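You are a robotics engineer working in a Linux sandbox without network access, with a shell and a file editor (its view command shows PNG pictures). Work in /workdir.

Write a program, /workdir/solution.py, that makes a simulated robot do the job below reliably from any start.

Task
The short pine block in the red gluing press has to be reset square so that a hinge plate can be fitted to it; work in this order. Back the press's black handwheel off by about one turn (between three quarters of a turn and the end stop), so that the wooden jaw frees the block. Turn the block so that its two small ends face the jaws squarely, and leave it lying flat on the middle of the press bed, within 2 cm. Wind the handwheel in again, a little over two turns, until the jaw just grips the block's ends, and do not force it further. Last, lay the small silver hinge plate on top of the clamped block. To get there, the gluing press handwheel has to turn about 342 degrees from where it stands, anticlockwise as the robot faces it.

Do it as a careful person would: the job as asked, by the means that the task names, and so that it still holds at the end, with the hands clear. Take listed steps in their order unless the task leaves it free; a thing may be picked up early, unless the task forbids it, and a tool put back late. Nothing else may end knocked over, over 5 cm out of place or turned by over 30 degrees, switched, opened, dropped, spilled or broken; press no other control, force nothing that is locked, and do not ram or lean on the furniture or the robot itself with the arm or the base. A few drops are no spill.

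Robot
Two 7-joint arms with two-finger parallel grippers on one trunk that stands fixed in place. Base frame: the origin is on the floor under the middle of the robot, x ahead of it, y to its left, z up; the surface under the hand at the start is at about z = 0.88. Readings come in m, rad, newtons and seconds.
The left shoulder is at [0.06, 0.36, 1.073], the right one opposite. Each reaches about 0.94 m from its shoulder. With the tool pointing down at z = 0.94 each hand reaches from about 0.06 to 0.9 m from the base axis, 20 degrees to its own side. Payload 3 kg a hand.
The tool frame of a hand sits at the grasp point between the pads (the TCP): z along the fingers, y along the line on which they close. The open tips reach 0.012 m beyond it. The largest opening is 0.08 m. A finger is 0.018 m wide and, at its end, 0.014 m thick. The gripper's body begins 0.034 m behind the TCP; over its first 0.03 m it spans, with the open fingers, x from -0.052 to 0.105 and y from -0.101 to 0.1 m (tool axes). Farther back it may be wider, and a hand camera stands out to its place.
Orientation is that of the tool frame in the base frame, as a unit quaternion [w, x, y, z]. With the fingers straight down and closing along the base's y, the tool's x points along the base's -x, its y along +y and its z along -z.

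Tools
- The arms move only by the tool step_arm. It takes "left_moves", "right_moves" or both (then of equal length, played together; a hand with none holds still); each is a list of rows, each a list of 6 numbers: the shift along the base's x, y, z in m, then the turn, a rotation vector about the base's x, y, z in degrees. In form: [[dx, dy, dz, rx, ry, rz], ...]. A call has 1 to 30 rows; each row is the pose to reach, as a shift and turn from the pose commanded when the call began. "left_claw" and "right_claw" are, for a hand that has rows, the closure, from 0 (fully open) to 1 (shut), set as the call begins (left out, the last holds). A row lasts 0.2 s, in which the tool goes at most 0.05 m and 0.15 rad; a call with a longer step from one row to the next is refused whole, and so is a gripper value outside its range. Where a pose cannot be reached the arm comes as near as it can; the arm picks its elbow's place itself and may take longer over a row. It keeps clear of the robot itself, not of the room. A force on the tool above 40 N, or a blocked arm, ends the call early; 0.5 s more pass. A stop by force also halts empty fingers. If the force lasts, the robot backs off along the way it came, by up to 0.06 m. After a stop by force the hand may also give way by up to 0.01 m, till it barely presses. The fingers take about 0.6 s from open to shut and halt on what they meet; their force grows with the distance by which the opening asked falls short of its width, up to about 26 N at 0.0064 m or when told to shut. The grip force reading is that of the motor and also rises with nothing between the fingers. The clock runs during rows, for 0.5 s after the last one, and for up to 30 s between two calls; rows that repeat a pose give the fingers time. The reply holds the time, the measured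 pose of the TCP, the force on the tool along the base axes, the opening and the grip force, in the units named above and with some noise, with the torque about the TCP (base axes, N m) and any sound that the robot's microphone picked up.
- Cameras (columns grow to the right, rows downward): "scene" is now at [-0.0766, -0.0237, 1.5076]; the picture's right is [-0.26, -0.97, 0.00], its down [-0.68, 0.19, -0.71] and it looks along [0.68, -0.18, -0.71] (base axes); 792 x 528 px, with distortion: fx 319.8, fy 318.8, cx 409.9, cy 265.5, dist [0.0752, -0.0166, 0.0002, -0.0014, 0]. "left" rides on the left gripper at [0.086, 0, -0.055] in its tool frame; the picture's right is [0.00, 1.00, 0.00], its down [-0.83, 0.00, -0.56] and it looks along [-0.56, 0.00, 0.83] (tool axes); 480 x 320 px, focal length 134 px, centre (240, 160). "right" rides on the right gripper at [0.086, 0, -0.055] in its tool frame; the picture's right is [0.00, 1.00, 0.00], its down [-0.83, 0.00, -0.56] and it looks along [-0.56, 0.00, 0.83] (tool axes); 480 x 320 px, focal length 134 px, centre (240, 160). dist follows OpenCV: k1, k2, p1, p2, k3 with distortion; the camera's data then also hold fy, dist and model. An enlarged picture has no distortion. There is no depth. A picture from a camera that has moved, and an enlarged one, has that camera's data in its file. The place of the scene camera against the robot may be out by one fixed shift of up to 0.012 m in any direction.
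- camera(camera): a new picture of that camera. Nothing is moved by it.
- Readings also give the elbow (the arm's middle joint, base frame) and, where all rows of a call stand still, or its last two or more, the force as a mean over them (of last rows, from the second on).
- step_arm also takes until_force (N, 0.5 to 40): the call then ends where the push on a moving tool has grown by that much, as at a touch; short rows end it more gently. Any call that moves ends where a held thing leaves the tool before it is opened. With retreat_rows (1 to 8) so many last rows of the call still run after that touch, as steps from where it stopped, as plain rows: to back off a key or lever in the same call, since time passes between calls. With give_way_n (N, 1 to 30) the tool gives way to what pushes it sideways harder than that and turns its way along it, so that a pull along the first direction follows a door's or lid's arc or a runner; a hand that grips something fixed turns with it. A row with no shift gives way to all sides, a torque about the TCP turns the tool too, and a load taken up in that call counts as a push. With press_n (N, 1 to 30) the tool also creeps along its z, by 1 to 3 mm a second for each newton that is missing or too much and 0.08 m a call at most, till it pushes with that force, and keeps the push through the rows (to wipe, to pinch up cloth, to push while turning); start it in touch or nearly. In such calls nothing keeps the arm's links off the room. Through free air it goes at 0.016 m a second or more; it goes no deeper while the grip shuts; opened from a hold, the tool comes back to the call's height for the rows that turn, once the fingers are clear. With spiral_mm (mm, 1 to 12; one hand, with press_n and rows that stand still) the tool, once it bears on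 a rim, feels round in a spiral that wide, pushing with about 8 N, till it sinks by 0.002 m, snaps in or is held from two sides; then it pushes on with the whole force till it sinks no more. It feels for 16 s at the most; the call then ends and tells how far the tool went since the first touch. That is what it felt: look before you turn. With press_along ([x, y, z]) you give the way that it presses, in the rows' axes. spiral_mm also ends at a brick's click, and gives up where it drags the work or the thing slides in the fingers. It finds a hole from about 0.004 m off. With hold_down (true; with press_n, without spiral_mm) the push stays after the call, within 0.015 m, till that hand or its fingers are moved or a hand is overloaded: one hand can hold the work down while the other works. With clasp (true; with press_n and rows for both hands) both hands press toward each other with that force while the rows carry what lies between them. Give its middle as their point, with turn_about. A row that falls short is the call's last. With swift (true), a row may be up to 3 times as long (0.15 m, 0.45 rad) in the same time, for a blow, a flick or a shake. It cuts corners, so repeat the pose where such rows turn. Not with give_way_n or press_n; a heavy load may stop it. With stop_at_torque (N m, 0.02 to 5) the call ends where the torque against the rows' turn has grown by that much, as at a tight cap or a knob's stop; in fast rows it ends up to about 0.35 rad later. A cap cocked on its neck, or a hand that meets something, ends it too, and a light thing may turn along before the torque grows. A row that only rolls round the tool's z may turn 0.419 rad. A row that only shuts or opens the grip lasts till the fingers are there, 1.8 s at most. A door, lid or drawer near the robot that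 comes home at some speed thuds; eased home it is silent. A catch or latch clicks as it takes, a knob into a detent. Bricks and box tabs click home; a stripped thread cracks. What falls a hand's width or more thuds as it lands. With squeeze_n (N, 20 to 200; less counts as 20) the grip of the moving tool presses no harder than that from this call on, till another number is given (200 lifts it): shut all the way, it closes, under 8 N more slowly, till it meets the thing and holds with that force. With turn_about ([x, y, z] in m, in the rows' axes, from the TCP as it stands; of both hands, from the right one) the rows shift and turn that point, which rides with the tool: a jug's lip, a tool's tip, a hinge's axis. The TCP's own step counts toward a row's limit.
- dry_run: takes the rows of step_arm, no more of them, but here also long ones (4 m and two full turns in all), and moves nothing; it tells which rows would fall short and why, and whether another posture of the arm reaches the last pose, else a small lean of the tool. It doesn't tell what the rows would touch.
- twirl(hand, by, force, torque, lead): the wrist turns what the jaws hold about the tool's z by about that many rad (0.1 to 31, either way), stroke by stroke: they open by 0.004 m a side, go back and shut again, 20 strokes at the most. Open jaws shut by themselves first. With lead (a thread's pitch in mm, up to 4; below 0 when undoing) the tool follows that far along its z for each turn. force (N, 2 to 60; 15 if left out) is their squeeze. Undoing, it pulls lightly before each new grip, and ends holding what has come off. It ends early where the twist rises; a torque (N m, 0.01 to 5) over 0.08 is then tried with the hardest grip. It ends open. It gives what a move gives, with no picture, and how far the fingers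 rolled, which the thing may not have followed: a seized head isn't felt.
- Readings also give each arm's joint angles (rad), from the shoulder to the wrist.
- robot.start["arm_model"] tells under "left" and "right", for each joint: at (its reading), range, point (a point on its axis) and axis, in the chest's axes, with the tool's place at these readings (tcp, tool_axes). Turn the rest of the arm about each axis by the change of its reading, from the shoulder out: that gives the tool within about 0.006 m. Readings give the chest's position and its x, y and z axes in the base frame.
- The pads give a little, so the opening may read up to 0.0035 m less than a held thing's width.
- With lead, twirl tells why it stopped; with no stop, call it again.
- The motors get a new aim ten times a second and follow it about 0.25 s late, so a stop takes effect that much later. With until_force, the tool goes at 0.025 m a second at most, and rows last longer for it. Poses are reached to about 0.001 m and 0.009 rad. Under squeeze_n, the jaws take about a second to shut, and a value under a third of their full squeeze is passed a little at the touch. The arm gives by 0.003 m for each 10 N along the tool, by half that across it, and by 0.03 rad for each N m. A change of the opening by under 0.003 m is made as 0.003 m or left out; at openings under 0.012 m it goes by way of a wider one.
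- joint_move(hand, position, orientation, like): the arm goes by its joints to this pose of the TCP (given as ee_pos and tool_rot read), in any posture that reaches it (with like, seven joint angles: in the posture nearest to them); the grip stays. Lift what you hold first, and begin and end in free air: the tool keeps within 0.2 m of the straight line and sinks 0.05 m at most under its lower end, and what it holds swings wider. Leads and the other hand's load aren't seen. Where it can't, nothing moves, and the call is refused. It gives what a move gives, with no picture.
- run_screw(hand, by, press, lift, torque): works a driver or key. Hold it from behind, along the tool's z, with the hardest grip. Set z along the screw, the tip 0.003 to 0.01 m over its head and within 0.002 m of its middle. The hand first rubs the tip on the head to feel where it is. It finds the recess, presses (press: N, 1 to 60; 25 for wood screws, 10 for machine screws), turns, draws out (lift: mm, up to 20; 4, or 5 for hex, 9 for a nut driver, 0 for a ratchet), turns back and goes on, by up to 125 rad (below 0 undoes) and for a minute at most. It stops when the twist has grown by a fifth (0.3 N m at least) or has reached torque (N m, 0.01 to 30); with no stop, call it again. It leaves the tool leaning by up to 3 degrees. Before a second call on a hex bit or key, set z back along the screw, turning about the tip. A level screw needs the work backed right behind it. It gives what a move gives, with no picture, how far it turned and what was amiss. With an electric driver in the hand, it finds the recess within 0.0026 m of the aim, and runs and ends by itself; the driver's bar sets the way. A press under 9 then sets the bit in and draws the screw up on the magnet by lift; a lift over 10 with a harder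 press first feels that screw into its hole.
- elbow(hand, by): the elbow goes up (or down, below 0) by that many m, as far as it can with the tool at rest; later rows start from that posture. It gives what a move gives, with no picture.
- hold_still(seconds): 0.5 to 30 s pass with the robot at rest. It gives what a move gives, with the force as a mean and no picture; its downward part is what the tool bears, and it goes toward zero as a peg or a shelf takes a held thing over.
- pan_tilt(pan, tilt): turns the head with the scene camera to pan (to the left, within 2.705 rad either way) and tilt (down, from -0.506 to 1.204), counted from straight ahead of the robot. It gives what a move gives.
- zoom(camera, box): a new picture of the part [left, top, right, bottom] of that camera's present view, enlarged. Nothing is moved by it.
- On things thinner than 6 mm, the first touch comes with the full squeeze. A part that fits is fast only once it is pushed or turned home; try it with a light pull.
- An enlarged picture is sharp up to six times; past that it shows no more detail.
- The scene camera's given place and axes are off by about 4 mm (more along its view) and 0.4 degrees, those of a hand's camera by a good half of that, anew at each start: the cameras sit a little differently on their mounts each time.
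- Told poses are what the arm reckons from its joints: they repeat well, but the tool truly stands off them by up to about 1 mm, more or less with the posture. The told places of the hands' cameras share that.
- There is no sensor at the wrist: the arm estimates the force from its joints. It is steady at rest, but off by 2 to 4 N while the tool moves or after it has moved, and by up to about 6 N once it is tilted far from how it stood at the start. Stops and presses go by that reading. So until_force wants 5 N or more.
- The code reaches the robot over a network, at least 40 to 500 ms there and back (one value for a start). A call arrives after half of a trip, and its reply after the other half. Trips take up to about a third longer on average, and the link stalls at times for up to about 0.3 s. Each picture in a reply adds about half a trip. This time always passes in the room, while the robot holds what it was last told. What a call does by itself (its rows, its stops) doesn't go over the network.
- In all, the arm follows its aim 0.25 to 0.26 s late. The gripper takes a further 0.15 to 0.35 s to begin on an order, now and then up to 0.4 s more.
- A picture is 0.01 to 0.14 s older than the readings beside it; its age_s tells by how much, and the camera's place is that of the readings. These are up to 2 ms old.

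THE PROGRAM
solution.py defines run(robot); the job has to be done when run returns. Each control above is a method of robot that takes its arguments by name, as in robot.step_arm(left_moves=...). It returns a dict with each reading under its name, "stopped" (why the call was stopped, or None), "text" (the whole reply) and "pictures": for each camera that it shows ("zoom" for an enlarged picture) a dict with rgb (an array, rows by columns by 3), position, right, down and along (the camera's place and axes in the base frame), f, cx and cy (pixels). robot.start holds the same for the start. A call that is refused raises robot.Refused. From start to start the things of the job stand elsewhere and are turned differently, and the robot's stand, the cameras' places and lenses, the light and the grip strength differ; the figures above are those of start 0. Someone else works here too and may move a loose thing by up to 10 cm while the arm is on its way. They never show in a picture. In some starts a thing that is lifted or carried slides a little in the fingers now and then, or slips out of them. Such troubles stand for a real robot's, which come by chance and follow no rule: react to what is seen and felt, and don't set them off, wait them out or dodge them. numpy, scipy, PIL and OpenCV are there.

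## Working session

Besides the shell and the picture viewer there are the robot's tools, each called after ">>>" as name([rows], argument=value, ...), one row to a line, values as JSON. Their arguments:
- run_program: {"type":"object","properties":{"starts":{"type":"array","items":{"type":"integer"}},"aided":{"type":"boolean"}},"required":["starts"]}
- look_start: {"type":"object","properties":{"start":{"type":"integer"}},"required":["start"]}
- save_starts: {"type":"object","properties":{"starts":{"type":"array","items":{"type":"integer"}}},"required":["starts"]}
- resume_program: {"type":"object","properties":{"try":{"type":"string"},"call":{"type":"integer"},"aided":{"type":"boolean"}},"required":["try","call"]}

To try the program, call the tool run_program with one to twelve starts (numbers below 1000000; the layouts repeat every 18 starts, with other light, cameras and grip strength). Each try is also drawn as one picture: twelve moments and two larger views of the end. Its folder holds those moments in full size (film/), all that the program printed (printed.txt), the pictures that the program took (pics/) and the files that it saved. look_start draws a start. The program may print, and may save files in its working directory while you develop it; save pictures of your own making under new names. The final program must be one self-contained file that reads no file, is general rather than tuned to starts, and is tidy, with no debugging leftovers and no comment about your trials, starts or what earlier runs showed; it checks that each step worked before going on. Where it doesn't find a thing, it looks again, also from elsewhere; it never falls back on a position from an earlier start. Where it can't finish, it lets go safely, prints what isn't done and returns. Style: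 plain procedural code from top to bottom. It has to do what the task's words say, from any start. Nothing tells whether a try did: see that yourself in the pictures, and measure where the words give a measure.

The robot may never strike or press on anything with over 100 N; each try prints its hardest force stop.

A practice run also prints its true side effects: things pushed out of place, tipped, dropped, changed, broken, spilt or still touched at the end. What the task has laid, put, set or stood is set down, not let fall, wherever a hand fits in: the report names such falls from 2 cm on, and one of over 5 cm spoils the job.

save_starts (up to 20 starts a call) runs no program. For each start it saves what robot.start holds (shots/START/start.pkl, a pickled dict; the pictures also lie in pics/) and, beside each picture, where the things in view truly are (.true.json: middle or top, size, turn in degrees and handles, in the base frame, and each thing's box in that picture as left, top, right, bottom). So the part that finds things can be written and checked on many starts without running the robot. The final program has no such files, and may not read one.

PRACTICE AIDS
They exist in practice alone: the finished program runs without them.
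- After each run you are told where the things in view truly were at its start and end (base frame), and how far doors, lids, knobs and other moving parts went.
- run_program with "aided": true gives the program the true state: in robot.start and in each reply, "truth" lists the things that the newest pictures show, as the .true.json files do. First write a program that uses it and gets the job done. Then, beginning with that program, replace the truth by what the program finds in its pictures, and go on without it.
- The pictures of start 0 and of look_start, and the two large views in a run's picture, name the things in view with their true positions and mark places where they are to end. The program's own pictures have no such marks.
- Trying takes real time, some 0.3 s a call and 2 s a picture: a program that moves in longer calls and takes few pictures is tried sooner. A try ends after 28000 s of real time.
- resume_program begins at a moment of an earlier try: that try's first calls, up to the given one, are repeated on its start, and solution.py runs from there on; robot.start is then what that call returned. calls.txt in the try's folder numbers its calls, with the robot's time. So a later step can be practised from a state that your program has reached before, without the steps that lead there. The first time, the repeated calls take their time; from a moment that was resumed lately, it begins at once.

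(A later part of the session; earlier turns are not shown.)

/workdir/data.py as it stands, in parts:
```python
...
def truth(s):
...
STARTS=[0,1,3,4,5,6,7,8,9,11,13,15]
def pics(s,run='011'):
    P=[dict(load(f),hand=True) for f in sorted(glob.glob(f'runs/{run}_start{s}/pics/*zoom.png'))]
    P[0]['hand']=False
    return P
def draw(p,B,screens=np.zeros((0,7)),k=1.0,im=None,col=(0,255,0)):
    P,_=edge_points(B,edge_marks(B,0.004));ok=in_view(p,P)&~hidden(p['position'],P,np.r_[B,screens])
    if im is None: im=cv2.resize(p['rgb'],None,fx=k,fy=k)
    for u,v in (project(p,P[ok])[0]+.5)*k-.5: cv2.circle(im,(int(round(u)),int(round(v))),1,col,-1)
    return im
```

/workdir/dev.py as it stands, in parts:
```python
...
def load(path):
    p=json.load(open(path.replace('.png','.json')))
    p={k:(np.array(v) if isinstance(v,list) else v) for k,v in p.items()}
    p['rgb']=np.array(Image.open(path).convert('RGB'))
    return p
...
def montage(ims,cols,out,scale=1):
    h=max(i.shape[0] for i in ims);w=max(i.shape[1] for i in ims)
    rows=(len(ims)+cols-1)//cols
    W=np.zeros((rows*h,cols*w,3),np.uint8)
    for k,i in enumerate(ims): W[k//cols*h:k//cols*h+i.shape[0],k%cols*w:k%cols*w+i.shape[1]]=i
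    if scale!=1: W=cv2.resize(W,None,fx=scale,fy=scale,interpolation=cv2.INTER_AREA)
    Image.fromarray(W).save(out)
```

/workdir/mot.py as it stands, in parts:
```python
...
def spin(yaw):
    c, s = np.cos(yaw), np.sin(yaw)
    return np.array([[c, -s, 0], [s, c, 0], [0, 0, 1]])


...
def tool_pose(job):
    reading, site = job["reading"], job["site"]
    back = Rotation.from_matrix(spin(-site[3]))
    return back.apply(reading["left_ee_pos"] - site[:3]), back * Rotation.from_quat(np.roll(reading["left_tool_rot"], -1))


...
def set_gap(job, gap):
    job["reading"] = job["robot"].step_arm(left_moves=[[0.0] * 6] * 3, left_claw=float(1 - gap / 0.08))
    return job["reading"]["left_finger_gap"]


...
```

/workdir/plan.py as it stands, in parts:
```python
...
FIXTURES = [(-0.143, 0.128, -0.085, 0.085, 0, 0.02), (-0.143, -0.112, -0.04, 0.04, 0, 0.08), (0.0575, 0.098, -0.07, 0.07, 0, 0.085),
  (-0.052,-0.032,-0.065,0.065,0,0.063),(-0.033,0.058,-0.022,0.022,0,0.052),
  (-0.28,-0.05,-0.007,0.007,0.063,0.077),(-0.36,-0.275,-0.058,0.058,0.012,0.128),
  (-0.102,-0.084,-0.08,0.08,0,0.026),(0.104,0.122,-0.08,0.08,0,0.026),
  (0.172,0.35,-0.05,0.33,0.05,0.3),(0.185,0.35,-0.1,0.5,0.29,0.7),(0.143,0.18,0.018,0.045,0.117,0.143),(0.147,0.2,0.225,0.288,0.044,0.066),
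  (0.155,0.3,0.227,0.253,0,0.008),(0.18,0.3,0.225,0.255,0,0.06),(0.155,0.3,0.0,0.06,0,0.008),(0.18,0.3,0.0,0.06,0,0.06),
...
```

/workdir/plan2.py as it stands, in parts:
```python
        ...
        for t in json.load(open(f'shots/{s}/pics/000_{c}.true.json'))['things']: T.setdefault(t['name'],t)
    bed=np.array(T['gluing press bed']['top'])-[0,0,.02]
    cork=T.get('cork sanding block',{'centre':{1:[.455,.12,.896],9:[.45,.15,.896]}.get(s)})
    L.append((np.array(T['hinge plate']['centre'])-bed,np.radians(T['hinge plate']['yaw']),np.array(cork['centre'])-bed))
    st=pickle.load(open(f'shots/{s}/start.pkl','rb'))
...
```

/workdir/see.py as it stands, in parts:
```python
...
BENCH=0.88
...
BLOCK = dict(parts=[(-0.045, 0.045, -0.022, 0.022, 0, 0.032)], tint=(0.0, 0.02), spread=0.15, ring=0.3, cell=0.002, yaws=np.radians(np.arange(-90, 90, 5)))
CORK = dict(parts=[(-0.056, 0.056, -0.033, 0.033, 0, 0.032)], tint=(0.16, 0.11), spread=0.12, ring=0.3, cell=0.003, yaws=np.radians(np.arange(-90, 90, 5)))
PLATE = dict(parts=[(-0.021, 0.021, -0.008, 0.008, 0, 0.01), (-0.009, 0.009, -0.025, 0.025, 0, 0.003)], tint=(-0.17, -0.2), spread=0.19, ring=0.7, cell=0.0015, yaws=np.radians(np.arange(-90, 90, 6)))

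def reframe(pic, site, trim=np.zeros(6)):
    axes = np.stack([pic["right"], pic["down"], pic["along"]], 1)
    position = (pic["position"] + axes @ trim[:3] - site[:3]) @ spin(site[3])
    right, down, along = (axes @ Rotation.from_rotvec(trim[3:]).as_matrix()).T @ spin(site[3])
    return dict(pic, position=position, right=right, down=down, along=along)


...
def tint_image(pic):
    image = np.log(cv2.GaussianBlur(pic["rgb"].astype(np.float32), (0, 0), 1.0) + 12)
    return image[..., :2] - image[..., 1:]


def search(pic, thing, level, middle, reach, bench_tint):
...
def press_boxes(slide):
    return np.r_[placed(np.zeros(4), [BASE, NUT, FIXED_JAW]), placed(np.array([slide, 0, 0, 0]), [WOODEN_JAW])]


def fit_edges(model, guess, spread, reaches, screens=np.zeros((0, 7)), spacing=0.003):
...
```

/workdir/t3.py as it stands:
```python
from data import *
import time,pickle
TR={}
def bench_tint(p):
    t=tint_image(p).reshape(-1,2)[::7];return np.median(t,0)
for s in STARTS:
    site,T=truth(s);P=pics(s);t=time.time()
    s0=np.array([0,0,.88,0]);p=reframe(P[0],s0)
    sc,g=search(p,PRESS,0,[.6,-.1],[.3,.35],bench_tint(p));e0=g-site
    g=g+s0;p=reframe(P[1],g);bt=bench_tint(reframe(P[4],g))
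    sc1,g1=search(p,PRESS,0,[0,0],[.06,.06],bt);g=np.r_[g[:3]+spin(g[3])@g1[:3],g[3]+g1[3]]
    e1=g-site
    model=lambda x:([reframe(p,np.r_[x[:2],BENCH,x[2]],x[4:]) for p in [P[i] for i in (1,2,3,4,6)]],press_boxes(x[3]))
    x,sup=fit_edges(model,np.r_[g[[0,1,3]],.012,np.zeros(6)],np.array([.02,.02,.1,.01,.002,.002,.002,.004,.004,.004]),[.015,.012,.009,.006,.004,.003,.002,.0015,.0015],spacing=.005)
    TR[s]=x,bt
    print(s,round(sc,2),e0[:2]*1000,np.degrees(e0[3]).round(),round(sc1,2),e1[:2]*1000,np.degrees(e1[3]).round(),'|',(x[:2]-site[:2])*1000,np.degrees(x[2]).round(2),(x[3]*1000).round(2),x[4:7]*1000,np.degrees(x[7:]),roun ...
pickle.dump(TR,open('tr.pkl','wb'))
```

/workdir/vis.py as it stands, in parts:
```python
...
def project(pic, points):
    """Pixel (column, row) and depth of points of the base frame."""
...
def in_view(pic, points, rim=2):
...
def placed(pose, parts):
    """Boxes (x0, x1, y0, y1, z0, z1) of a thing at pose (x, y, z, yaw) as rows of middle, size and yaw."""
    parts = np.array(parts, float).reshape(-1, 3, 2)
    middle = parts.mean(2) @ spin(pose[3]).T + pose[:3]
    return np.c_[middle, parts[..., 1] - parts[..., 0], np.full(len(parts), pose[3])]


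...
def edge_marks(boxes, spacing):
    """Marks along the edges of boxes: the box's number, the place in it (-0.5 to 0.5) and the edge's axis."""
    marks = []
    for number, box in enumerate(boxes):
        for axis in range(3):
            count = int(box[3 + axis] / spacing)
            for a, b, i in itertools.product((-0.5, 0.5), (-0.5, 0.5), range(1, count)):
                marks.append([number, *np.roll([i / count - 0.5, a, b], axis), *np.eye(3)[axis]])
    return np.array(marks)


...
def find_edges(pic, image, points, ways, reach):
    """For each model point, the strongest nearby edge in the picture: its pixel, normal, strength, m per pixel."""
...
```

```bash
cd /workdir && sed -i 's/^BASE = .*/BASE = (-0.142, 0.127, -0.0845, 0.0845, 0, 0.018)/; s/^NUT = .*/NUT = (-0.142, -0.114, -0.039, 0.039, 0.02, 0.074)/; s/^FIXED_JAW = .*/FIXED_JAW = (0.0585, 0.0965, -0.0695, 0.0695, 0.02, 0.082)/; s/^WOODEN_JAW = .*/WOODEN_JAW = (-0.0775, -0.058, -0.0645, 0.0645, 0.02, 0.06)/' see.py && python t3.py | cut -d'|' -f2 && cat > t4.py <<'E'
from data import *
import time,pickle
TR=pickle.load(open('tr.pkl','rb'))
def refine(p,thing,pose,screens):
    model=lambda x:([p],placed(np.r_[x[:2],pose[2],x[2]],thing['parts']))
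    x,sup=fit_edges(model,pose[[0,1,3]],np.array([.005,.005,.15]),[.004,.003,.002,.0015],screens,spacing=.002)
    return np.r_[x[:2],pose[2],x[2]],sup
def err(pose,true,site,est):
    w=est[:3]+spin(est[3])@pose[:3]-site[:3]-true[:3]
    return '%5.1f %5.1f %5.1f'%(w[0]*1000,w[1]*1000,(np.degrees(pose[3]+est[3]-true[3])+90)%180-90)
ims=[]
for s in STARTS:
    site,T=truth(s);x,bt=TR[s];est=np.r_[x[:2],BENCH,x[2]];P=[reframe(p,est,x[4:]) for p in pics(s)];t=time.time()
    B=press_boxes(x[3]);o=str(s)
    for k in (1,2,3):
        sc,g=search(P[k],BLOCK,.02,[0,0],[.06,.08],bt);g,sup=refine(P[k],BLOCK,g,B);o+=' | %.2f %.2f %s'%(sc,sup,err(g,T['block'],site,est))
    print('B',o);o=str(s)
    for k in (4,5,6,7):
        m,r=(([-.04,.2],[.22,.11]) if k in(4,6) else ([-.04,-.18],[.22,.09]) if k==5 else (T['plate'][:2]+.003,[.03,.03]))
        sc,g=search(P[k],PLATE,0,m,r,bt);g,sup=refine(P[k],PLATE,g,B);o+=' | %.2f %.2f %s'%(sc,sup,err(g,T['plate'],site,est))
        if k==7: ims.append(draw(P[k],placed(g,PLATE['parts'])))
    sc,g=search(P[4],CORK,0,[-.04,.2],[.22,.11],bt)
    print('P',o,'| C %.2f'%sc,err(g,T['cork'],site,est),round(time.time()-t,1))
montage(ims,4,'v/a.png',.8)
E
python t4.py | sort -s -k1,1
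```

```text
 [-0.25  0.49] -0.13 11.25 [-0.92  0.77 -3.36] [ 0.26 -0.25  0.13] 0.8 3.3 [0.12 0.18]
 [ 0.74 -0.58] 0.03 11.05 [ 0.05 -2.23 -2.42] [ 0.17  0.19 -0.13] 0.78 3.3 [0.12 0.18]
 [ 1.64 -0.29] 0.1 11.12 [ 0.15  3.53 -2.31] [ 0.23  0.1  -0.15] 0.84 2.5 [0.13 0.17]
 [-1.33 -0.32] 0.03 12.01 [ 0.35  2.56 -2.97] [ 0.26  0.24 -0.25] 0.86 2.9 [0.13 0.18]
 [0.35 1.86] 0.06 11.08 [ 1.76 -3.37 -1.31] [-0.07  0.14 -0.1 ] 0.8 2.4 [0.12 0.19]
 [ 1.25 -0.66] -0.12 11.16 [-1.24  0.38 -0.91] [ 0.26 -0.05  0.01] 0.84 2.2 [0.08 0.17]
 [-0.21 -0.51] 0.17 11.11 [2.06 0.46 3.22] [ 0.21  0.33 -0.21] 0.83 3.0 [0.14 0.18]
 [-0.1  1.4] 0.11 11.2 [ 1.76  0.17 -0.9 ] [0.18 0.09 0.09] 0.82 3.2 [0.13 0.14]
 [ 1.1  -1.43] 0.03 11.11 [ 0.56  0.09 -3.43] [ 0.29 -0.13 -0.15] 0.84 3.0 [0.12 0.19]
 [ 0.58 -0.15] -0.07 11.15 [1.54 1.12 0.76] [ 0.07  0.12 -0.08] 0.81 2.8 [0.08 0.17]
 [-0.38  0.75] -0.03 11.02 [-0.43 -1.28 -0.45] [ 0.14  0.1  -0.08] 0.81 2.0 [0.12 0.23]
 [-0.21  0.64] 0.09 11.05 [1.28 0.57 3.06] [-0.13 -0.11 -0.18] 0.82 1.8 [0.14 0.2 ]
B 0 | 0.90 0.89  -1.6   0.8   0.1 | 0.85 0.93  -0.7   1.0   0.1 | 0.91 0.87  -0.5   0.6   0.1
B 1 | 0.89 0.87  -1.1  -0.4   0.1 | 0.88 0.91  -0.3   0.0   0.2 | 0.89 0.92   0.1  -0.6   0.4
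B 3 | 0.90 0.89  -0.2   0.1   0.2 | 0.91 0.97   0.5   0.0   0.2 | 0.89 0.95   0.5  -0.4   0.4
B 4 | 0.88 0.93  -2.5  -0.1   0.3 | 0.87 0.92  -1.9   0.1   0.2 | 0.89 0.95  -1.2  -0.1   0.2
B 5 | 0.92 0.93  -1.2   2.4   0.2 | 0.89 0.95  -0.8   2.8   0.4 | 0.93 0.96  -0.5   1.6   0.3
B 6 | 0.89 0.91  -0.5  -0.4  -0.1 | 0.88 0.95   0.3  -0.3   0.2 | 0.90 0.97   0.7  -0.6   0.1
B 7 | 0.90 0.89  -2.3  -0.3   0.3 | 0.89 0.95  -1.4  -0.2   0.3 | 0.90 0.93  -1.2  -0.4   0.4
B 8 | 0.90 0.91  -1.8   1.8   0.3 | 0.87 0.93  -1.0   2.1   0.2 | 0.90 0.97  -0.7   1.6   0.4
B 9 | 0.88 0.88  -0.5  -0.9   0.2 | 0.90 0.93  -0.0  -1.2   0.2 | 0.89 0.95  -0.5  -1.5   0.5
B 11 | 0.85 0.93  -0.2   0.4  -0.1 | 0.78 0.83   0.3   0.5  -0.6 | 0.89 0.88   0.2   0.3  -0.2
B 13 | 0.90 0.90  -1.9   1.2   0.0 | 0.87 0.93  -1.5   1.2   0.1 | 0.91 0.95  -1.3   0.8   0.2
B 15 | 0.88 0.91  -2.2   0.8   0.2 | 0.87 0.95  -1.3   0.9   0.2 | 0.89 0.97  -1.1   0.7   0.3
P 0 | 0.53 0.89  -0.5   3.5   0.9 | 0.26 0.59 -10.6 -339.1 -34.5 | 0.57 0.84  -1.3   3.2   0.7 | 0.53 0.83   0.4   3.3   0.7 | C 0.85  -0.2   2.6   1.9 5.1
P 1 | 0.64 0.86  -1.5   3.1   0.9 | 0.28 0.57 -53.9 -391.6  78.0 | 0.63 0.79  -3.0   2.1  -0.5 | 0.70 0.77  -1.2   1.9  -0.9 | C 0.89   0.1   2.3   2.0 6.0
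P 3 | 0.67 0.86   3.1   2.3  -0.4 | 0.28 0.57 -90.9 -349.6  17.1 | 0.55 0.89   1.7   0.3  -1.2 | 0.66 0.78   4.5   1.8  -0.6 | C 0.89   0.8   2.4   2.1 6.6
P 4 | 0.63 0.95  -1.0   3.2   0.9 | 0.26 0.49  68.9 -336.3 -55.1 | 0.58 0.93  -1.4   2.7   1.6 | 0.60 0.83  -0.8   2.2  -0.5 | C 0.87  -1.0  -1.4   2.0 6.2
P 5 | 0.70 0.89   1.0   6.3   0.5 | 0.27 0.52 -50.4 -380.1 -61.0 | 0.60 0.86  -0.9   4.6   1.0 | 0.68 0.77   0.2   6.1   0.7 | C 0.85  -0.4   0.8   2.1 6.5
P 6 | 0.40 0.39 270.0 350.0 -78.9 | 0.59 0.85  -1.4   2.0   3.7 | 0.45 0.67 278.4 345.4 -32.6 | 0.60 0.95  -0.1   2.3  -0.3 | C 0.89   1.0   2.7   1.9 8.1
P 7 | 0.67 0.87   1.7  -2.0   0.8 | 0.27 0.41 -152.9 -409.5  37.8 | 0.51 0.87  -0.5  -2.7   1.1 | 0.56 0.79   1.7  -3.1   0.7 | C 0.86  -0.4  -1.7   2.2 8.6
P 8 | 0.75 0.85  -3.6   4.3   0.1 | 0.27 0.62 212.8 -332.3  -3.3 | 0.48 0.65 400.4 115.7 -75.2 | 0.73 0.87  -2.8   3.9   0.2 | C 0.88  -1.0   4.1   2.1 7.7
P 9 | 0.77 0.80  -0.7   1.8   0.4 | 0.26 0.56 173.2 -371.3 -49.1 | 0.51 0.66 361.8  75.4 -10.6 | 0.56 0.87   0.6   1.1   0.6 | C 0.87   0.5  -2.5   2.0 7.4
P 11 | 0.71 0.86   2.0   2.6   0.1 | 0.27 0.49 -120.3 -465.8 -54.2 | 0.51 0.80  -1.5   0.3   1.2 | 0.69 0.80   1.1   2.5   0.4 | C 0.83  -0.6  -1.1   1.9 8.4
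P 13 | 0.70 0.90   0.5   3.6  -1.5 | 0.27 0.36 -139.8 -402.2 -51.9 | 0.55 0.87  -1.5   2.7   2.6 | 0.58 0.75   0.1   3.4  -0.2 | C 0.87   0.2  -0.2   2.0 8.1
P 15 | 0.47 0.83  -1.4   1.5   5.5 | 0.26 0.69 -101.6 -329.1  17.3 | 0.59 0.90  -3.1   0.6  -1.9 | 0.76 0.89  -2.8   0.8  -0.2 | C 0.88  -1.0   3.4   2.1 8.7
```

```bash
cd /workdir && cat > t5.py <<'E'
from data import *
import pickle
np.set_printoptions(precision=4)
TR=pickle.load(open('tr.pkl','rb'));R=[];ims=[]
for s in STARTS:
    site,T=truth(s);x,bt=TR[s];P=[reframe(p,site,x[4:]) for p in pics(s)]
    def model(v): return [P[7],P[4 if s!=6 else 5]],placed(T['plate']+[v[0],v[1],0,v[2]],[(-v[3],v[3],-v[4],v[4],0,.01),(v[5],v[6],-v[7],v[7],0,v[8])])
    v,sup=fit_edges(model,np.array([0,0,0,.021,.008,-.013,.007,.025,.003]),np.array([.003,.003,.03]+[.002]*6),[.003,.002,.0015,.001],spacing=.0015)
    R.append(v);ims.append(cv2.resize(draw(P[7],model(v)[1],k=2)[170:470,255:705],(450,300)))
print(np.median(R,0),np.std(R,0));montage(ims,4,'v/a.png',.9)
E
python t5.py
```

```text
[-0.      0.0005  0.0055  0.0205  0.0073 -0.0125  0.0063  0.0245  0.0026] [0.0008 0.001  0.008  0.0004 0.0006 0.0009 0.0014 0.0007 0.0014]
```

View /workdir/v/a.png

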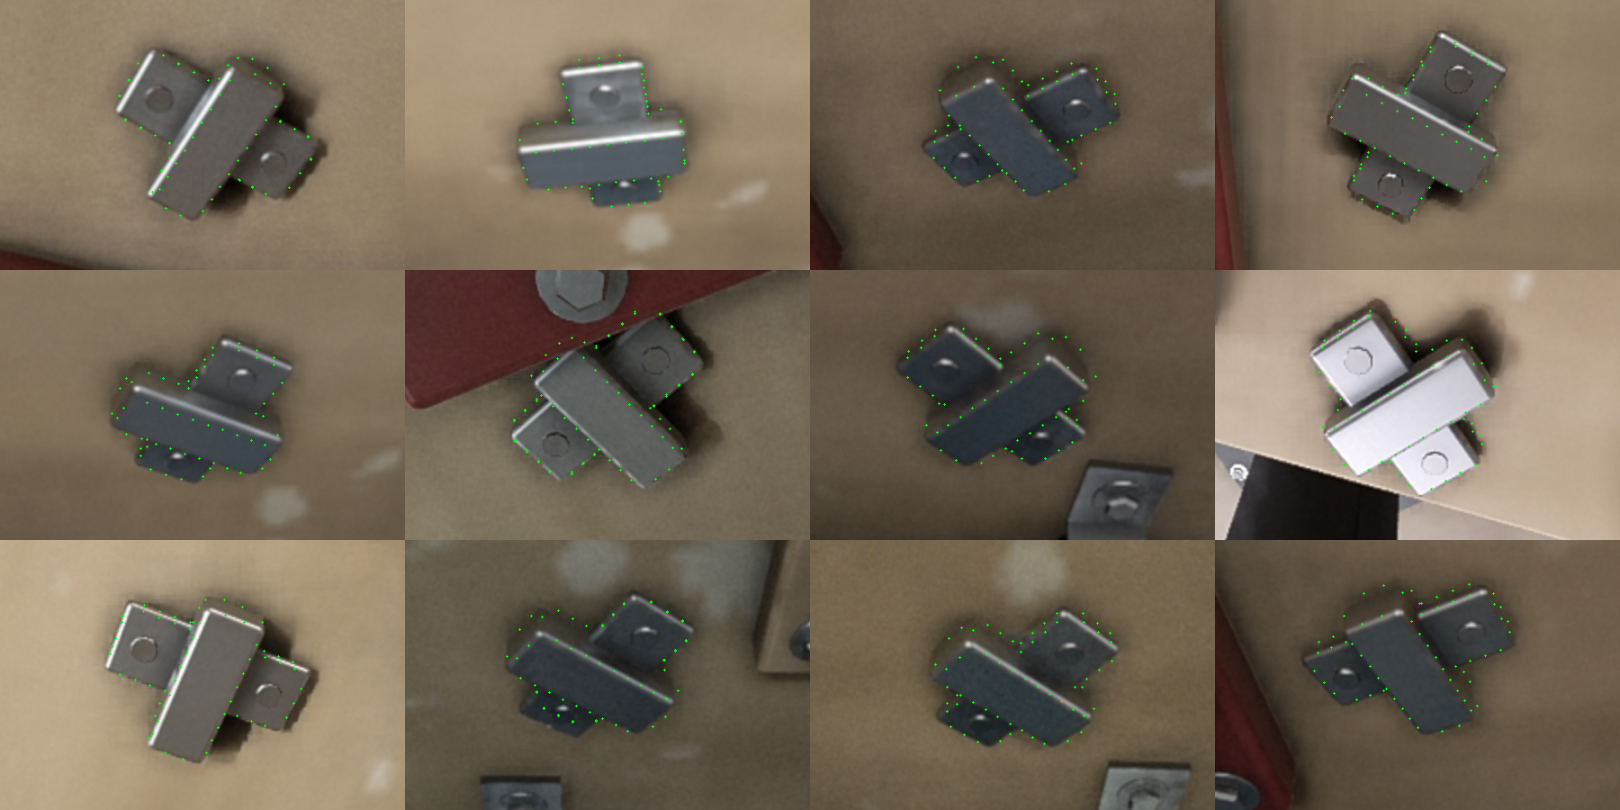

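```bash
cd /workdir && sed -i 's/parts=\[(-0.021, 0.021, -0.008, 0.008, 0, 0.01), (-0.009, 0.009, -0.025, 0.025, 0, 0.003)\]/parts=[(-0.021, 0.021, -0.0075, 0.0075, 0, 0.01), (-0.0125, 0.0065, -0.025, 0.025, 0, 0.003)]/; s/np.arange(-90, 90, 6)/np.arange(-180, 180, 7.5)/' see.py
cat > t6.py <<'E'
from data import *
import pickle
from scipy.optimize import minimize
np.set_printoptions(precision=4)
TR=pickle.load(open('tr.pkl','rb'));V=[]
for s in STARTS:
    site,T=truth(s);x,bt=TR[s];P=[reframe(p,site,x[4:]) for p in pics(s)]
    for k in (4,6,8):
        if k<len(P): V.append((P[k],tint_image(P[k])-bt))
def tangents(p,v):
    c=np.array(v[:2]);e=p['position'][[0,2]];d=e-c;D=norm(d);a=np.arctan2(d[1],d[0]);b=np.arccos(v[2]/D)
    ys=np.linspace(0.06,0.2,15)
    return np.array([[c[0]+v[2]*np.cos(a+sg*b),y,c[1]+v[2]*np.sin(a+sg*b)] for sg in (1,-1) for y in ys])
v=np.array([.24,.125,.068])
for reach in (.015,.01,.006,.004,.003):
    O=[]
    for p,t in V:
        pts=tangents(p,v);ok=in_view(p,pts)
        if p['position'][0]>-.3: ok&=pts[:,2]<v[1]+.02
        if ok.sum(): O.append((p,ok,*find_edges(p,t,pts[ok],np.tile([0,1.,0],(ok.sum(),1)),reach)))
    r=least_squares(lambda v:np.concatenate([((project(p,tangents(p,v)[ok])[0]-px)*n).sum(1)*sc*np.minimum(st/.15,1)/.001 for p,ok,px,n,st,sc in O]),v,loss='cauchy');v=r.x
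print(v,np.median(abs(r.fun)))
from plan import FIXTURES
F=placed(np.zeros(4),[FIXTURES[i] for i in (11,12,13,14,17,18,19,20,21)])
ims=[]
for s,k in ((7,4),(11,7),(11,6),(13,7)):
    site,T=truth(s);x,bt=TR[s];p=reframe(pics(s)[k],site,x[4:]);im=draw(p,F,k=1.6)
    for u,w in project(p,tangents(p,v))[0]*1.6: cv2.circle(im,(int(u),int(w)),2,(255,0,255),-1)
    ims.append(im)
montage(ims,2,'v/a.png')
E
python t6.py; python - <<'E'
import json
for s in (0,11,7):
  for c in ('scene','left'):
    for t in json.load(open(f'/workdir/shots/{s}/pics/000_{c}.true.json'))['things']:
        if s==0 and c=='left' and ('drain' in t['name'] or 'relief' in t['name'] or 'screw' in t['name']): print(t)
E
```

```text
[0.2389 0.1174 0.0606] 0.08067890947990233
{'name': 'back right screw', 'centre': [0.59, 0.239, 0.967], 'moves': 'turns', 'axis': [0.0, 0.0, -1.0], 'pivot': [0.59, 0.239, 0.968], 'now': 1800.0, 'shut_open': [0.0, 1800.0], 'box': [319, 94, 327, 101]}
{'name': 'compressor drain valve', 'centre': [0.715, 0.153, 0.935], 'handles': [[0.713, 0.143, 0.935]], 'moves': 'turns', 'axis': [-1.0, 0.0, 0.0], 'pivot': [0.727, 0.17, 0.935], 'now': -0.0, 'shut_open': [0.0, 90.0], 'box': [250, 151, 272, 160]}
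{'name': 'compressor relief pull', 'centre': [0.712, -0.07, 1.01], 'handles': [[0.711, -0.07, 1.01]], 'moves': 'slides', 'axis': [-1.0, 0.0, 0.0], 'now': -0.0, 'shut_open': [0.0, 0.008], 'box': [135, 168, 150, 183]}
{'name': 'coach screws drawer', 'centre': [0.845, 0.033, 1.307], 'handles': [[0.755, 0.033, 1.31]], 'moves': 'slides', 'axis': [-1.0, 0.0, 0.0], 'now': 0.0, 'shut_open': [0.0, 0.13]}
```

View /workdir/v/a.png

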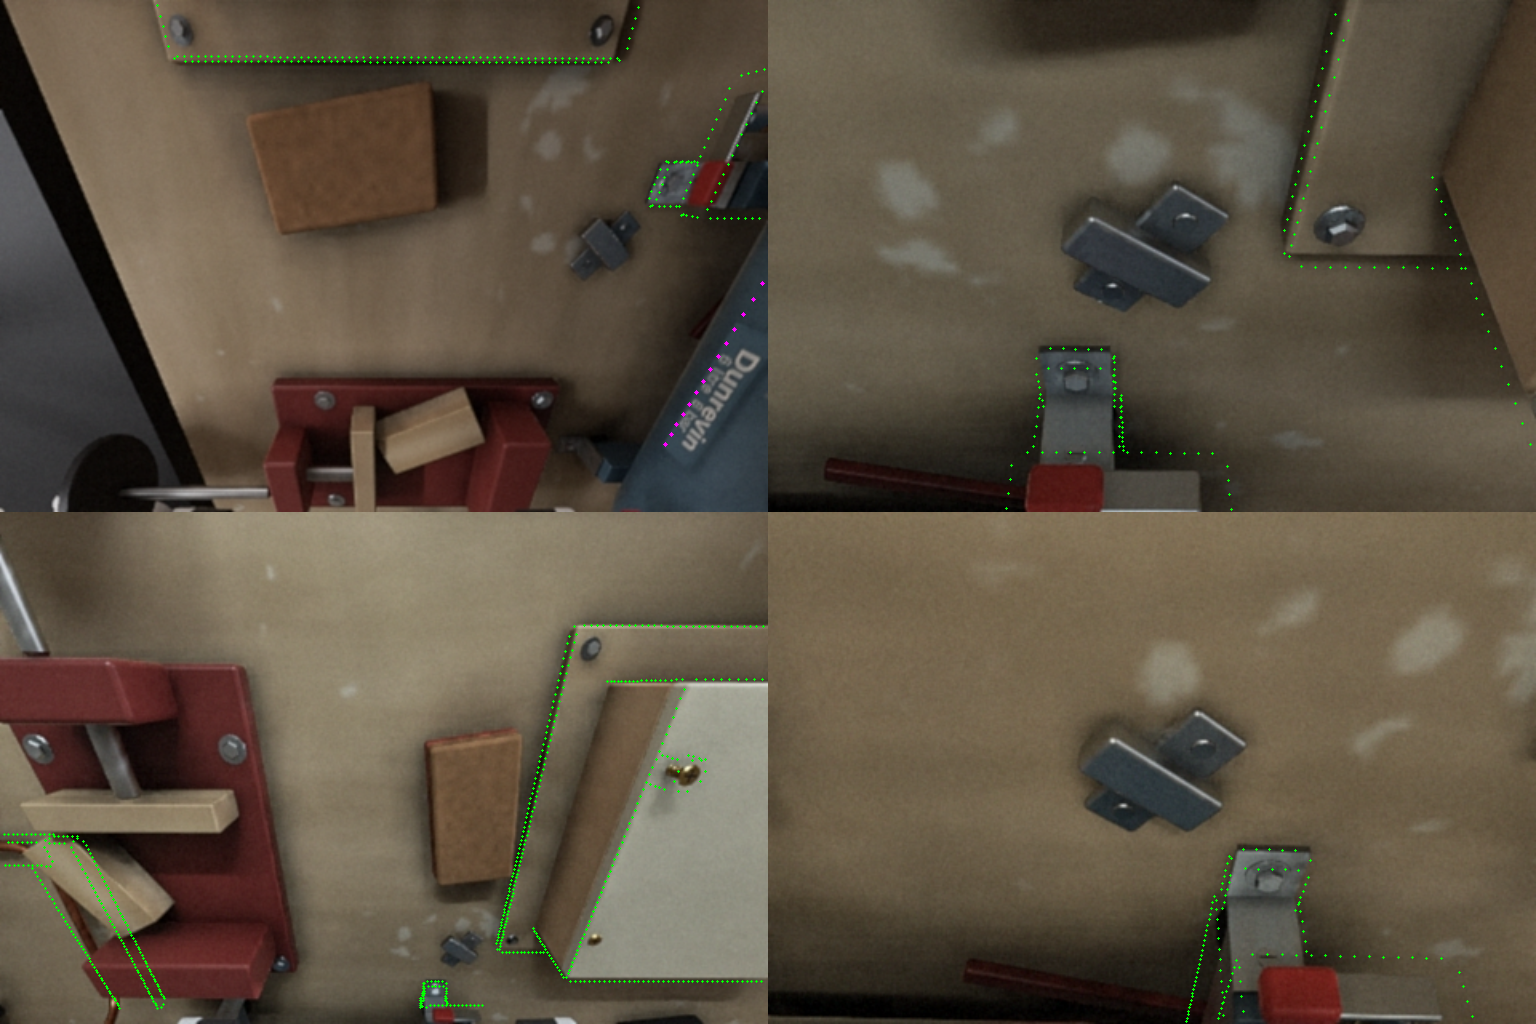

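```bash
cd /workdir && cat > t7.py <<'E'
from data import *
import pickle
from scipy.optimize import minimize
np.set_printoptions(precision=4)
TR=pickle.load(open('tr.pkl','rb'));V=[]
for s in STARTS:
    site,T=truth(s);x,bt=TR[s];P=[reframe(p,site,x[4:]) for p in pics(s)]
    for k in (2,4,8):
        if k>=len(P): continue
        p=P[k];t=tint_image(p)-bt;blue=(t.sum(2)<-0.45)
        v,u=np.mgrid[0:310:2,0:480:2];d=p['along']+(u[...,None]+.5-p['cx'])/p['f']*p['right']+(v[...,None]+.5-p['cy'])/p['f']*p['down']
        y=p['position'][1]+d[...,1]*(0.2-p['position'][0])/d[...,0]
        ok=(d[...,0]>0)&(y>0.06)&(y<0.21)
        dd=d[ok][:,[0,2]];V.append((k,p['position'][[0,2]],dd/norm(dd,axis=1,keepdims=True),blue[v,u][ok]))
for k,e,d,b in V:
    if not len(d): continue
    a=np.degrees(np.arctan2(d[:,1],d[:,0]));o=np.argsort(a);c=np.cumsum(np.where(b[o],1,-1.5));i=c.argmin()
    ang=np.radians(a[o][i]);print(k,e,round(a[o][i],1),'x at z=.06,.09,.12',[round(e[0]+(z-e[1])/np.tan(ang),3) for z in (.06,.09,.12)] if k<8 else 'z at x=.24: %.3f'%(e[1]+(.24-e[0])*np.tan(ang)))
E
python t7.py | sort | cut -c1-120 | sed 's/np.float64//g' | awk 'NR%2==0'; python - <<'E'
from data import *
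from dev import tri
import pickle
p=load('runs/011_start0/pics/005_zoom.png');cv2.imwrite('v/a.png',cv2.resize(p['rgb'][:260,150:620,::-1],None,fx=3,fy=3,interpolation=cv2.INTER_CUBIC))
E
```

```text
2 [-0.0044  0.239 ] -41.6 x at z=.06,.09,.12 [(0.197), (0.163), (0.13)]
2 [-0.0131  0.2343] -41.8 x at z=.06,.09,.12 [(0.182), (0.148), (0.115)]
2 [-0.0162  0.2365] -42.9 x at z=.06,.09,.12 [(0.173), (0.141), (0.109)]
2 [-0.0168  0.2336] -44.0 x at z=.06,.09,.12 [(0.163), (0.132), (0.101)]
2 [-0.0201  0.2352] -43.1 x at z=.06,.09,.12 [(0.167), (0.135), (0.103)]
2 [-0.035   0.2395] -43.9 x at z=.06,.09,.12 [(0.152), (0.12), (0.089)]
4 [-0.0253  0.2972] -46.5 x at z=.06,.09,.12 [(0.2), (0.171), (0.143)]
4 [-0.033   0.2939] -45.6 x at z=.06,.09,.12 [(0.196), (0.166), (0.137)]
4 [-0.0361  0.2985] -45.7 x at z=.06,.09,.12 [(0.196), (0.167), (0.138)]
4 [-0.0372  0.2926] -44.8 x at z=.06,.09,.12 [(0.197), (0.167), (0.136)]
4 [-0.0392  0.295 ] -45.0 x at z=.06,.09,.12 [(0.196), (0.166), (0.136)]
4 [-0.0551  0.2983] -43.4 x at z=.06,.09,.12 [(0.197), (0.165), (0.133)]
8 [-0.4346  0.1531] -9.4 x at z=.06,.09,.12 z at x=.24: 0.042
8 [-0.4363  0.1592] -10.1 x at z=.06,.09,.12 z at x=.24: 0.038
8 [-0.4373  0.156 ] -9.4 x at z=.06,.09,.12 z at x=.24: 0.044
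8 [-0.4395  0.1578] -9.5 x at z=.06,.09,.12 z at x=.24: 0.044
```

View /workdir/v/a.png

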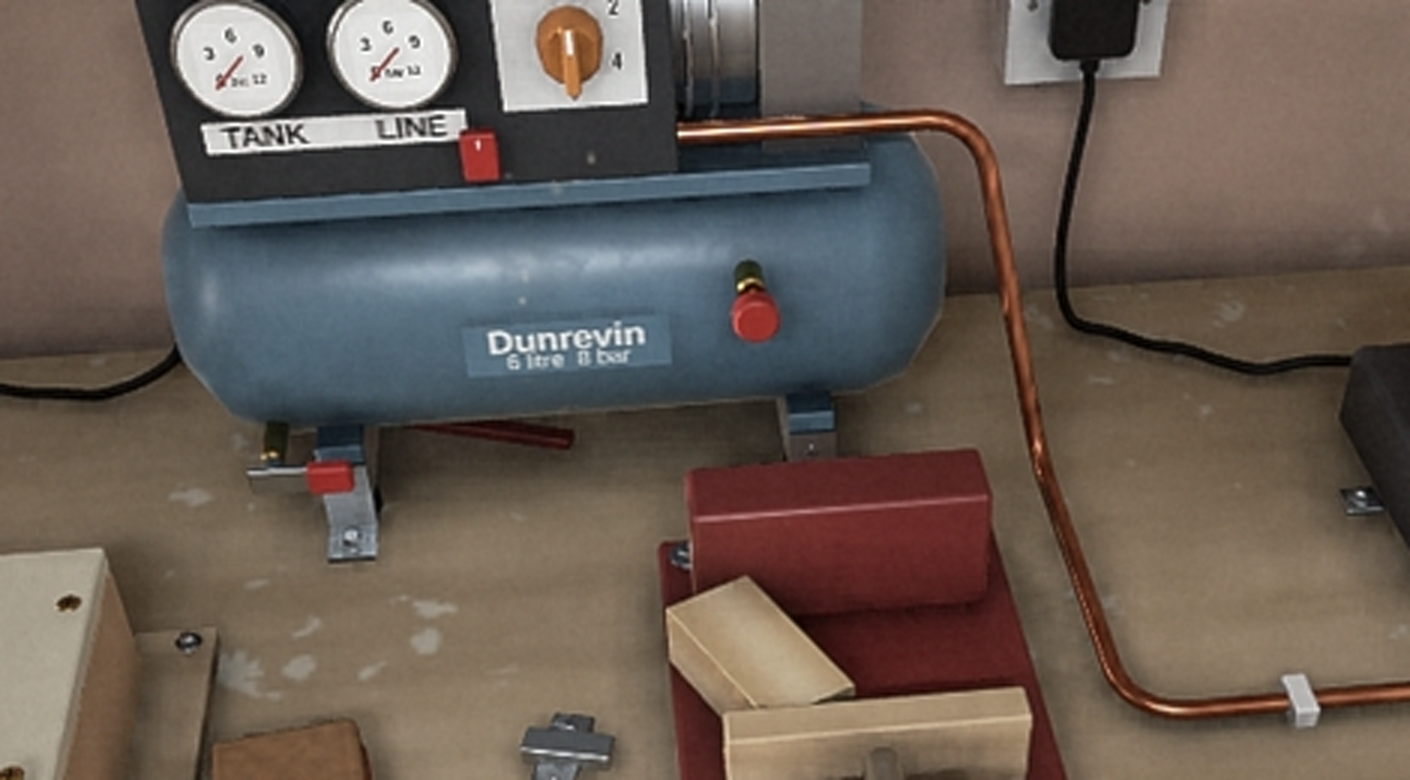

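```bash
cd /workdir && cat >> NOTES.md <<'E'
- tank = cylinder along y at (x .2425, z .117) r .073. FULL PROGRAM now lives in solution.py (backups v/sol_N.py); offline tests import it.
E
cat > solution.py <<'E'
"""Resets the pine block square in the gluing press and lays the hinge plate on it.

The left hand does the work and looks with its own camera; the right arm keeps out of its way.
Once the press is found, all places are in its frame: the origin on the bench under the middle of
the bed, x along the screw toward the fixed jaw, z up. Lengths are in m. A pose is (x, y, z, yaw),
a part is (x0, x1, y0, y1, z0, z1), and a box is a part's middle, size and yaw where it stands.
Angles of the handwheel are in degrees, clockwise from the top as the robot faces it.
"""
import itertools

import cv2
import numpy as np
from numpy.linalg import norm
from scipy.optimize import least_squares
from scipy.spatial.transform import Rotation

# The press.
BENCH_HEIGHT = 0.88
BED = 0.02
BLOCK_TOP = 0.052
PIVOT = np.array([-0.2825, 0.0, 0.07])
CRANK = 0.045
JAW_PER_DEGREE = 0.01 / 360
JAW_AT_GRIP = 0.025
BACK_OFF = 342

# Things to look for: their parts, their tint against the bench (log red/green, log green/blue) and how far it
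# may stray, the fineness of the search, and the yaws tried.
# A grip is (x, y, height of the finger tips, yaw, leeway in yaw, cost), with angles in degrees.
PRESS = dict(name="press", tint=(0.6, -0.12), stray=0.35, cell=0.005, yaws=range(-30, 31, 3),
             parts=[(-0.142, 0.127, -0.0845, 0.0845, 0, 0.018), (-0.142, -0.114, -0.039, 0.039, BED, 0.074),
                    (0.0585, 0.0965, -0.0695, 0.0695, BED, 0.082)])
JAW = dict(name="jaw", tint=(0, 0.02), stray=0.15, cell=0.0015, yaws=[0],
           parts=[(-0.0775, -0.058, -0.0645, 0.0645, BED, 0.061)])
CORK = dict(name="cork block", tint=(0.16, 0.11), stray=0.12, cell=0.003, yaws=range(-90, 90, 5),
            parts=[(-0.056, 0.056, -0.033, 0.033, 0, 0.032)])
BLOCK = dict(name="block", tint=(0, 0.02), stray=0.15, cell=0.002, yaws=range(-90, 90, 5), sure=0.65,
             parts=[(-0.045, 0.045, -0.022, 0.022, 0, 0.032)], grips=[(0, 0, 0.0225, 0, 0, 0)], spare=0.02)
PLATE = dict(name="hinge plate", tint=(-0.17, -0.2), stray=0.19, cell=0.0015, yaws=range(-180, 180, 8), sure=0.42,
             parts=[(-0.021, 0.021, -0.0075, 0.0075, 0, 0.01), (-0.0125, 0.0065, -0.025, 0.025, 0, 0.003)],
             grips=[(0, 0, 0.001, 90, 45, 0), (-0.003, 0, 0.001, 0, 45, 8), (0, 0, 0.0045, 0, 20, 12),
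                    (-0.014, 0, 0.0045, 0, 20, 25), (0.014, 0, 0.0045, 0, 20, 25),
                    (-0.003, -0.021, 0.001, 90, 10, 40), (-0.003, 0.021, 0.001, 90, 10, 40)], spare=0.011)

# What is fixed to the bench round the press: first what things can lie on, then the rest.
SUPPORTS = [(-0.2625, 0.35, -0.9, 0.9, -0.04, 0), (-0.1425, 0.1275, -0.085, 0.085, 0, BED)]
FIXTURES = [
    (-0.143, -0.112, -0.04, 0.04, 0, 0.078), (0.0575, 0.0975, -0.07, 0.07, 0, 0.084),  # nut, fixed jaw
    (-0.28, -0.07, -0.007, 0.007, 0.063, 0.077), (-0.36, -0.275, -0.058, 0.058, 0.012, 0.128),  # screw, wheel
    (-0.102, -0.084, -0.08, 0.08, 0, 0.026), (0.104, 0.122, -0.08, 0.08, 0, 0.026),  # bolts
    (0.163, 0.35, -0.1, 0.5, 0.18, 0.7), (0.143, 0.18, 0.018, 0.045, 0.117, 0.143),  # compressor: panel, relief pull
    (0.146, 0.2, 0.228, 0.285, 0.045, 0.065),  # drain valve
    (0.155, 0.3, 0.227, 0.253, 0, 0.008), (0.18, 0.3, 0.225, 0.255, 0, 0.06),  # left foot
    (0.155, 0.3, 0.0, 0.06, 0, 0.008), (0.18, 0.3, 0.0, 0.06, 0, 0.06),  # right foot
    (-0.163, 0.103, 0.302, 0.64, 0, 0.01), (-0.134, 0.07, 0.33, 0.61, 0, 0.087),  # lidded box
    (-0.1, -0.085, 0.332, 0.346, 0, 0.104), (0.03, 0.18, -0.46, -0.3, 0, 0.12),  # its screw, glue pot
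    (-0.02, 0.19, -0.135, -0.09, 0, 0.015), (-0.022, 0.0, -0.7, -0.11, 0, 0.018),  # air pipe
    (0.16, 0.2, -0.11, -0.07, 0, 0.2)]
TANK_AXIS, TANK_RADIUS = (0.2425, 0.117), 0.073

# The hand in the tool frame: body, rear box, camera and wrist; and one finger, from its pad outward.
HAND = [(-0.023, 0.023, -0.102, 0.102, -0.11, -0.034), (-0.052, -0.02, -0.017, 0.017, -0.085, -0.044),
        (0.02, 0.105, -0.015, 0.015, -0.095, -0.052), (-0.047, 0.047, -0.027, 0.027, -0.28, -0.1),
        (-0.027, 0.027, -0.047, 0.047, -0.28, -0.1), (-0.025, 0.025, -0.1, -0.04, -0.15, -0.11)]
FINGER = [(-0.009, 0.009, 0, 0.014, -0.012, 0.012), (-0.012, 0.012, 0.008, 0.027, -0.034, -0.018)]
WRIST_RANGE = np.radians([-215, 60])
DOWN_POSTURE = [0.3, -0.5, 0.2, 2.3, 0.1, 1.4, 0.45]
CRANK_POSTURE = [1.0, 0.4, 0.6, 2.4, -1.6, 1.7, -0.4]
PARKED_POSTURE = [-1.7, -0.1, 1.1, 2.0, 0.0, 1.3, -0.5]
CRUISE = 0.18
HOVER = 0.08

# Viewpoints: the tool's place and yaw, and the middle and reach of the area searched from there.
PRESS_VIEWS = [((-0.02, 0.02, 0.18), -90, (0, 0), (0.15, 0.1)), ((-0.01, 0, 0.2), 0, (-0.02, 0), (0.13, 0.14)),
               ((-0.02, 0, 0.2), -180, (0, 0), (0.13, 0.14))]
LEFT_VIEWS = [((-0.04, 0.17, 0.24), -90, (-0.03, 0.2), (0.24, 0.13)), ((0.02, 0.2, 0.22), 0, (0.05, 0.22), (0.17, 0.16))]
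OTHER_VIEWS = [((-0.09, -0.08, 0.18), -90, (-0.06, -0.16), (0.21, 0.12)), ((-0.15, 0.16, 0.22), 0, (-0.15, 0.2), (0.13, 0.2)),
               ((-0.15, -0.08, 0.2), 0, (-0.12, -0.12), (0.15, 0.2))]
WIDE, CLOSE, HUB = [90, 0, 390, 200], [165, 90, 315, 190], [120, 70, 360, 230]


# Geometry

def spin(yaw):
    c, s = np.cos(yaw), np.sin(yaw)
    return np.array([[c, -s, 0], [s, c, 0], [0, 0, 1]])


def wrapped(angle, period):
    return (angle + period / 2) % period - period / 2


def placed(parts, pose=(0, 0, 0, 0)):
    """The boxes of these parts at a pose."""
    parts = np.reshape(parts, (-1, 3, 2))
    middles = parts.mean(2) @ spin(pose[3]).T + pose[:3]
    return np.c_[middles, parts[..., 1] - parts[..., 0], np.full(len(parts), pose[3])]


def edge_marks(boxes, spacing):
    """Marks along the edges of boxes: the box's number, the place in it (-0.5 to 0.5) and the edge's axis."""
    marks = []
    for (number, box), axis in itertools.product(enumerate(boxes), range(3)):
        steps = np.linspace(-0.5, 0.5, 2 + int(box[3 + axis] / spacing))
        for mark in itertools.product(steps, (-0.5, 0.5), (-0.5, 0.5)):
            marks.append([number, *(mark[i - axis] for i in range(3)), *(i == axis for i in range(3))])
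    return np.array(marks, float)


def edge_points(boxes, marks):
    """Where the marks lie, and the direction of the edge at each."""
    box = boxes[marks[:, 0].astype(int)]
    turn = Rotation.from_rotvec(box[:, 6:] * [0, 0, 1])
    return box[:, :3] + turn.apply(marks[:, 1:4] * box[:, 3:6]), turn.apply(marks[:, 4:])


def outline(boxes, spacing):
    return edge_points(boxes, edge_marks(boxes, spacing))[0]


def distance(points, boxes):
    """How far each point is from the nearest box."""
    beyond = [np.maximum(abs((points - box[:3]) @ spin(box[6])) - box[3:6] / 2, 0) for box in boxes]
    return norm(beyond, axis=-1).min(0)


def hidden(eye, points, boxes):
    """Which points have a box between them and the eye."""
    blocked = np.zeros(len(points), bool)
    for box in boxes:
        start, way = (eye - box[:3]) @ spin(box[6]), (points - eye) @ spin(box[6]) + 1e-12
        half = box[3:6] / 2 - 0.0004
        near, far = (-half - start) / way, (half - start) / way
        enter, leave = np.minimum(near, far).max(1), np.maximum(near, far).min(1)
        blocked |= (enter < leave) & (enter < 1) & (leave > 0)
    return blocked


def loose_boxes(job, things, without):
    known = [t for t in things if t is not without and t["name"] in job["poses"]]
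    return np.concatenate([np.zeros((0, 7))] + [placed(t["parts"], job["poses"][t["name"]]) for t in known])


def surroundings(job, thing):
    """The boxes of all that is known to stand round a thing."""
    return np.r_[placed(SUPPORTS + FIXTURES), loose_boxes(job, (JAW, BLOCK, CORK), thing)]


# Moving

def downward(yaw, tilt=0.0):
    """The tool pointing down; with a tilt, the hand leans toward its camera."""
    return Rotation.from_euler("ZY", [yaw, np.pi - tilt])


def forward(roll):
    """The tool pointing along the screw, its camera rolled by so many degrees clockwise from the top."""
    return Rotation.from_euler("YZ", [90, roll - 180], degrees=True)


def wrist_yaw(yaw):
    return wrapped(yaw - WRIST_RANGE.mean(), 2 * np.pi) + WRIST_RANGE.mean()


def tool_pose(job):
    reading, site = job["reading"], job["site"]
    back = Rotation.from_matrix(spin(-site[3]))
    turn = Rotation.from_quat(np.roll(reading["left_tool_rot"], -1))
    return back.apply(reading["left_ee_pos"] - site[:3]), back * turn


def between(waypoints, stride, swing=0.13):
    """Poses (place, turn) in short steps from the first waypoint through the others."""
    poses = []
    for (start, facing), (place, turn) in zip(waypoints, waypoints[1:]):
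        shift, twist = place - start, (turn * facing.inv()).as_rotvec()
        count = 1 + int(max(norm(shift) / stride, norm(twist) / swing))
        poses += [(start + shift * k, Rotation.from_rotvec(twist * k) * facing) for k in np.linspace(0, 1, count + 1)[1:]]
    return poses


def move(job, waypoints, stride=0.04, **limits):
    """Takes the tool through the waypoints and tells whether it got to the last."""
    poses, to_base = between([tool_pose(job)] + waypoints, stride), spin(job["site"][3])
    for first in range(0, len(poses), 28):
        start, facing = tool_pose(job)
        rows = [[*to_base @ (place - start), *to_base @ (turn * facing.inv()).as_rotvec(degrees=True)]
                for place, turn in poses[first:first + 28]]
        job["reading"] = job["robot"].step_arm(left_moves=np.array(rows + rows[-1:] * 2).tolist(), **limits)
        place, turn = tool_pose(job)
        aim, aimed_turn = poses[first:first + 28][-1]
        if job["reading"]["stopped"] or norm(place - aim) > 0.005 or (turn * aimed_turn.inv()).magnitude() > 0.07:
            return False
    return True


def set_gap(job, gap):
    """Drives the fingers to an opening and returns the one that they reach."""
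    job["reading"] = job["robot"].step_arm(left_moves=[[0.0] * 6] * 4, left_claw=float(1 - min(gap / 0.08, 1)))
    return job["reading"]["left_finger_gap"]


def swing_arm(job, hand, places, turn, posture):
    """Changes an arm's posture, at the first of these places to which it finds a way."""
    to_base = Rotation.from_matrix(spin(job["site"][3]))
    for place in places:
        try:
            job["reading"] = job["robot"].joint_move(
                hand=hand, position=(to_base.apply(place) + job["site"][:3]).tolist(),
                orientation=np.roll((to_base * turn).as_quat(), 1).tolist(), like=posture)
        except job["robot"].Refused:
            continue
        if not job["reading"]["stopped"]:
            return
    raise RuntimeError(f"the {hand} arm found no way to its posture")


def travel(job, place, yaw, tilt=0.0):
    """Goes to a place with the tool down: up, over and down, turning only well away from the compressor."""
    start, facing = tool_pose(job)
    across = facing.apply([0, 1, 0])
    halfway = downward((wrist_yaw(np.arctan2(-across[0], across[1])) + yaw) / 2)
    turn = downward(yaw, tilt)
    up, over = (np.maximum(p, [-1, -1, CRUISE]) for p in (start, place))
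    first, last = (np.minimum(p, [0, 1, 1]) for p in (up, over))
    return move(job, [(up, facing), (first, facing), ((first + last) / 2, halfway), (last, turn), (over, turn),
                      (np.array(place), turn)])


def feel_to(job, place, turn):
    """Moves slowly to a place, or till the tool touches something twice over; returns the way left."""
    for _ in range(3):
        before = tool_pose(job)[0]
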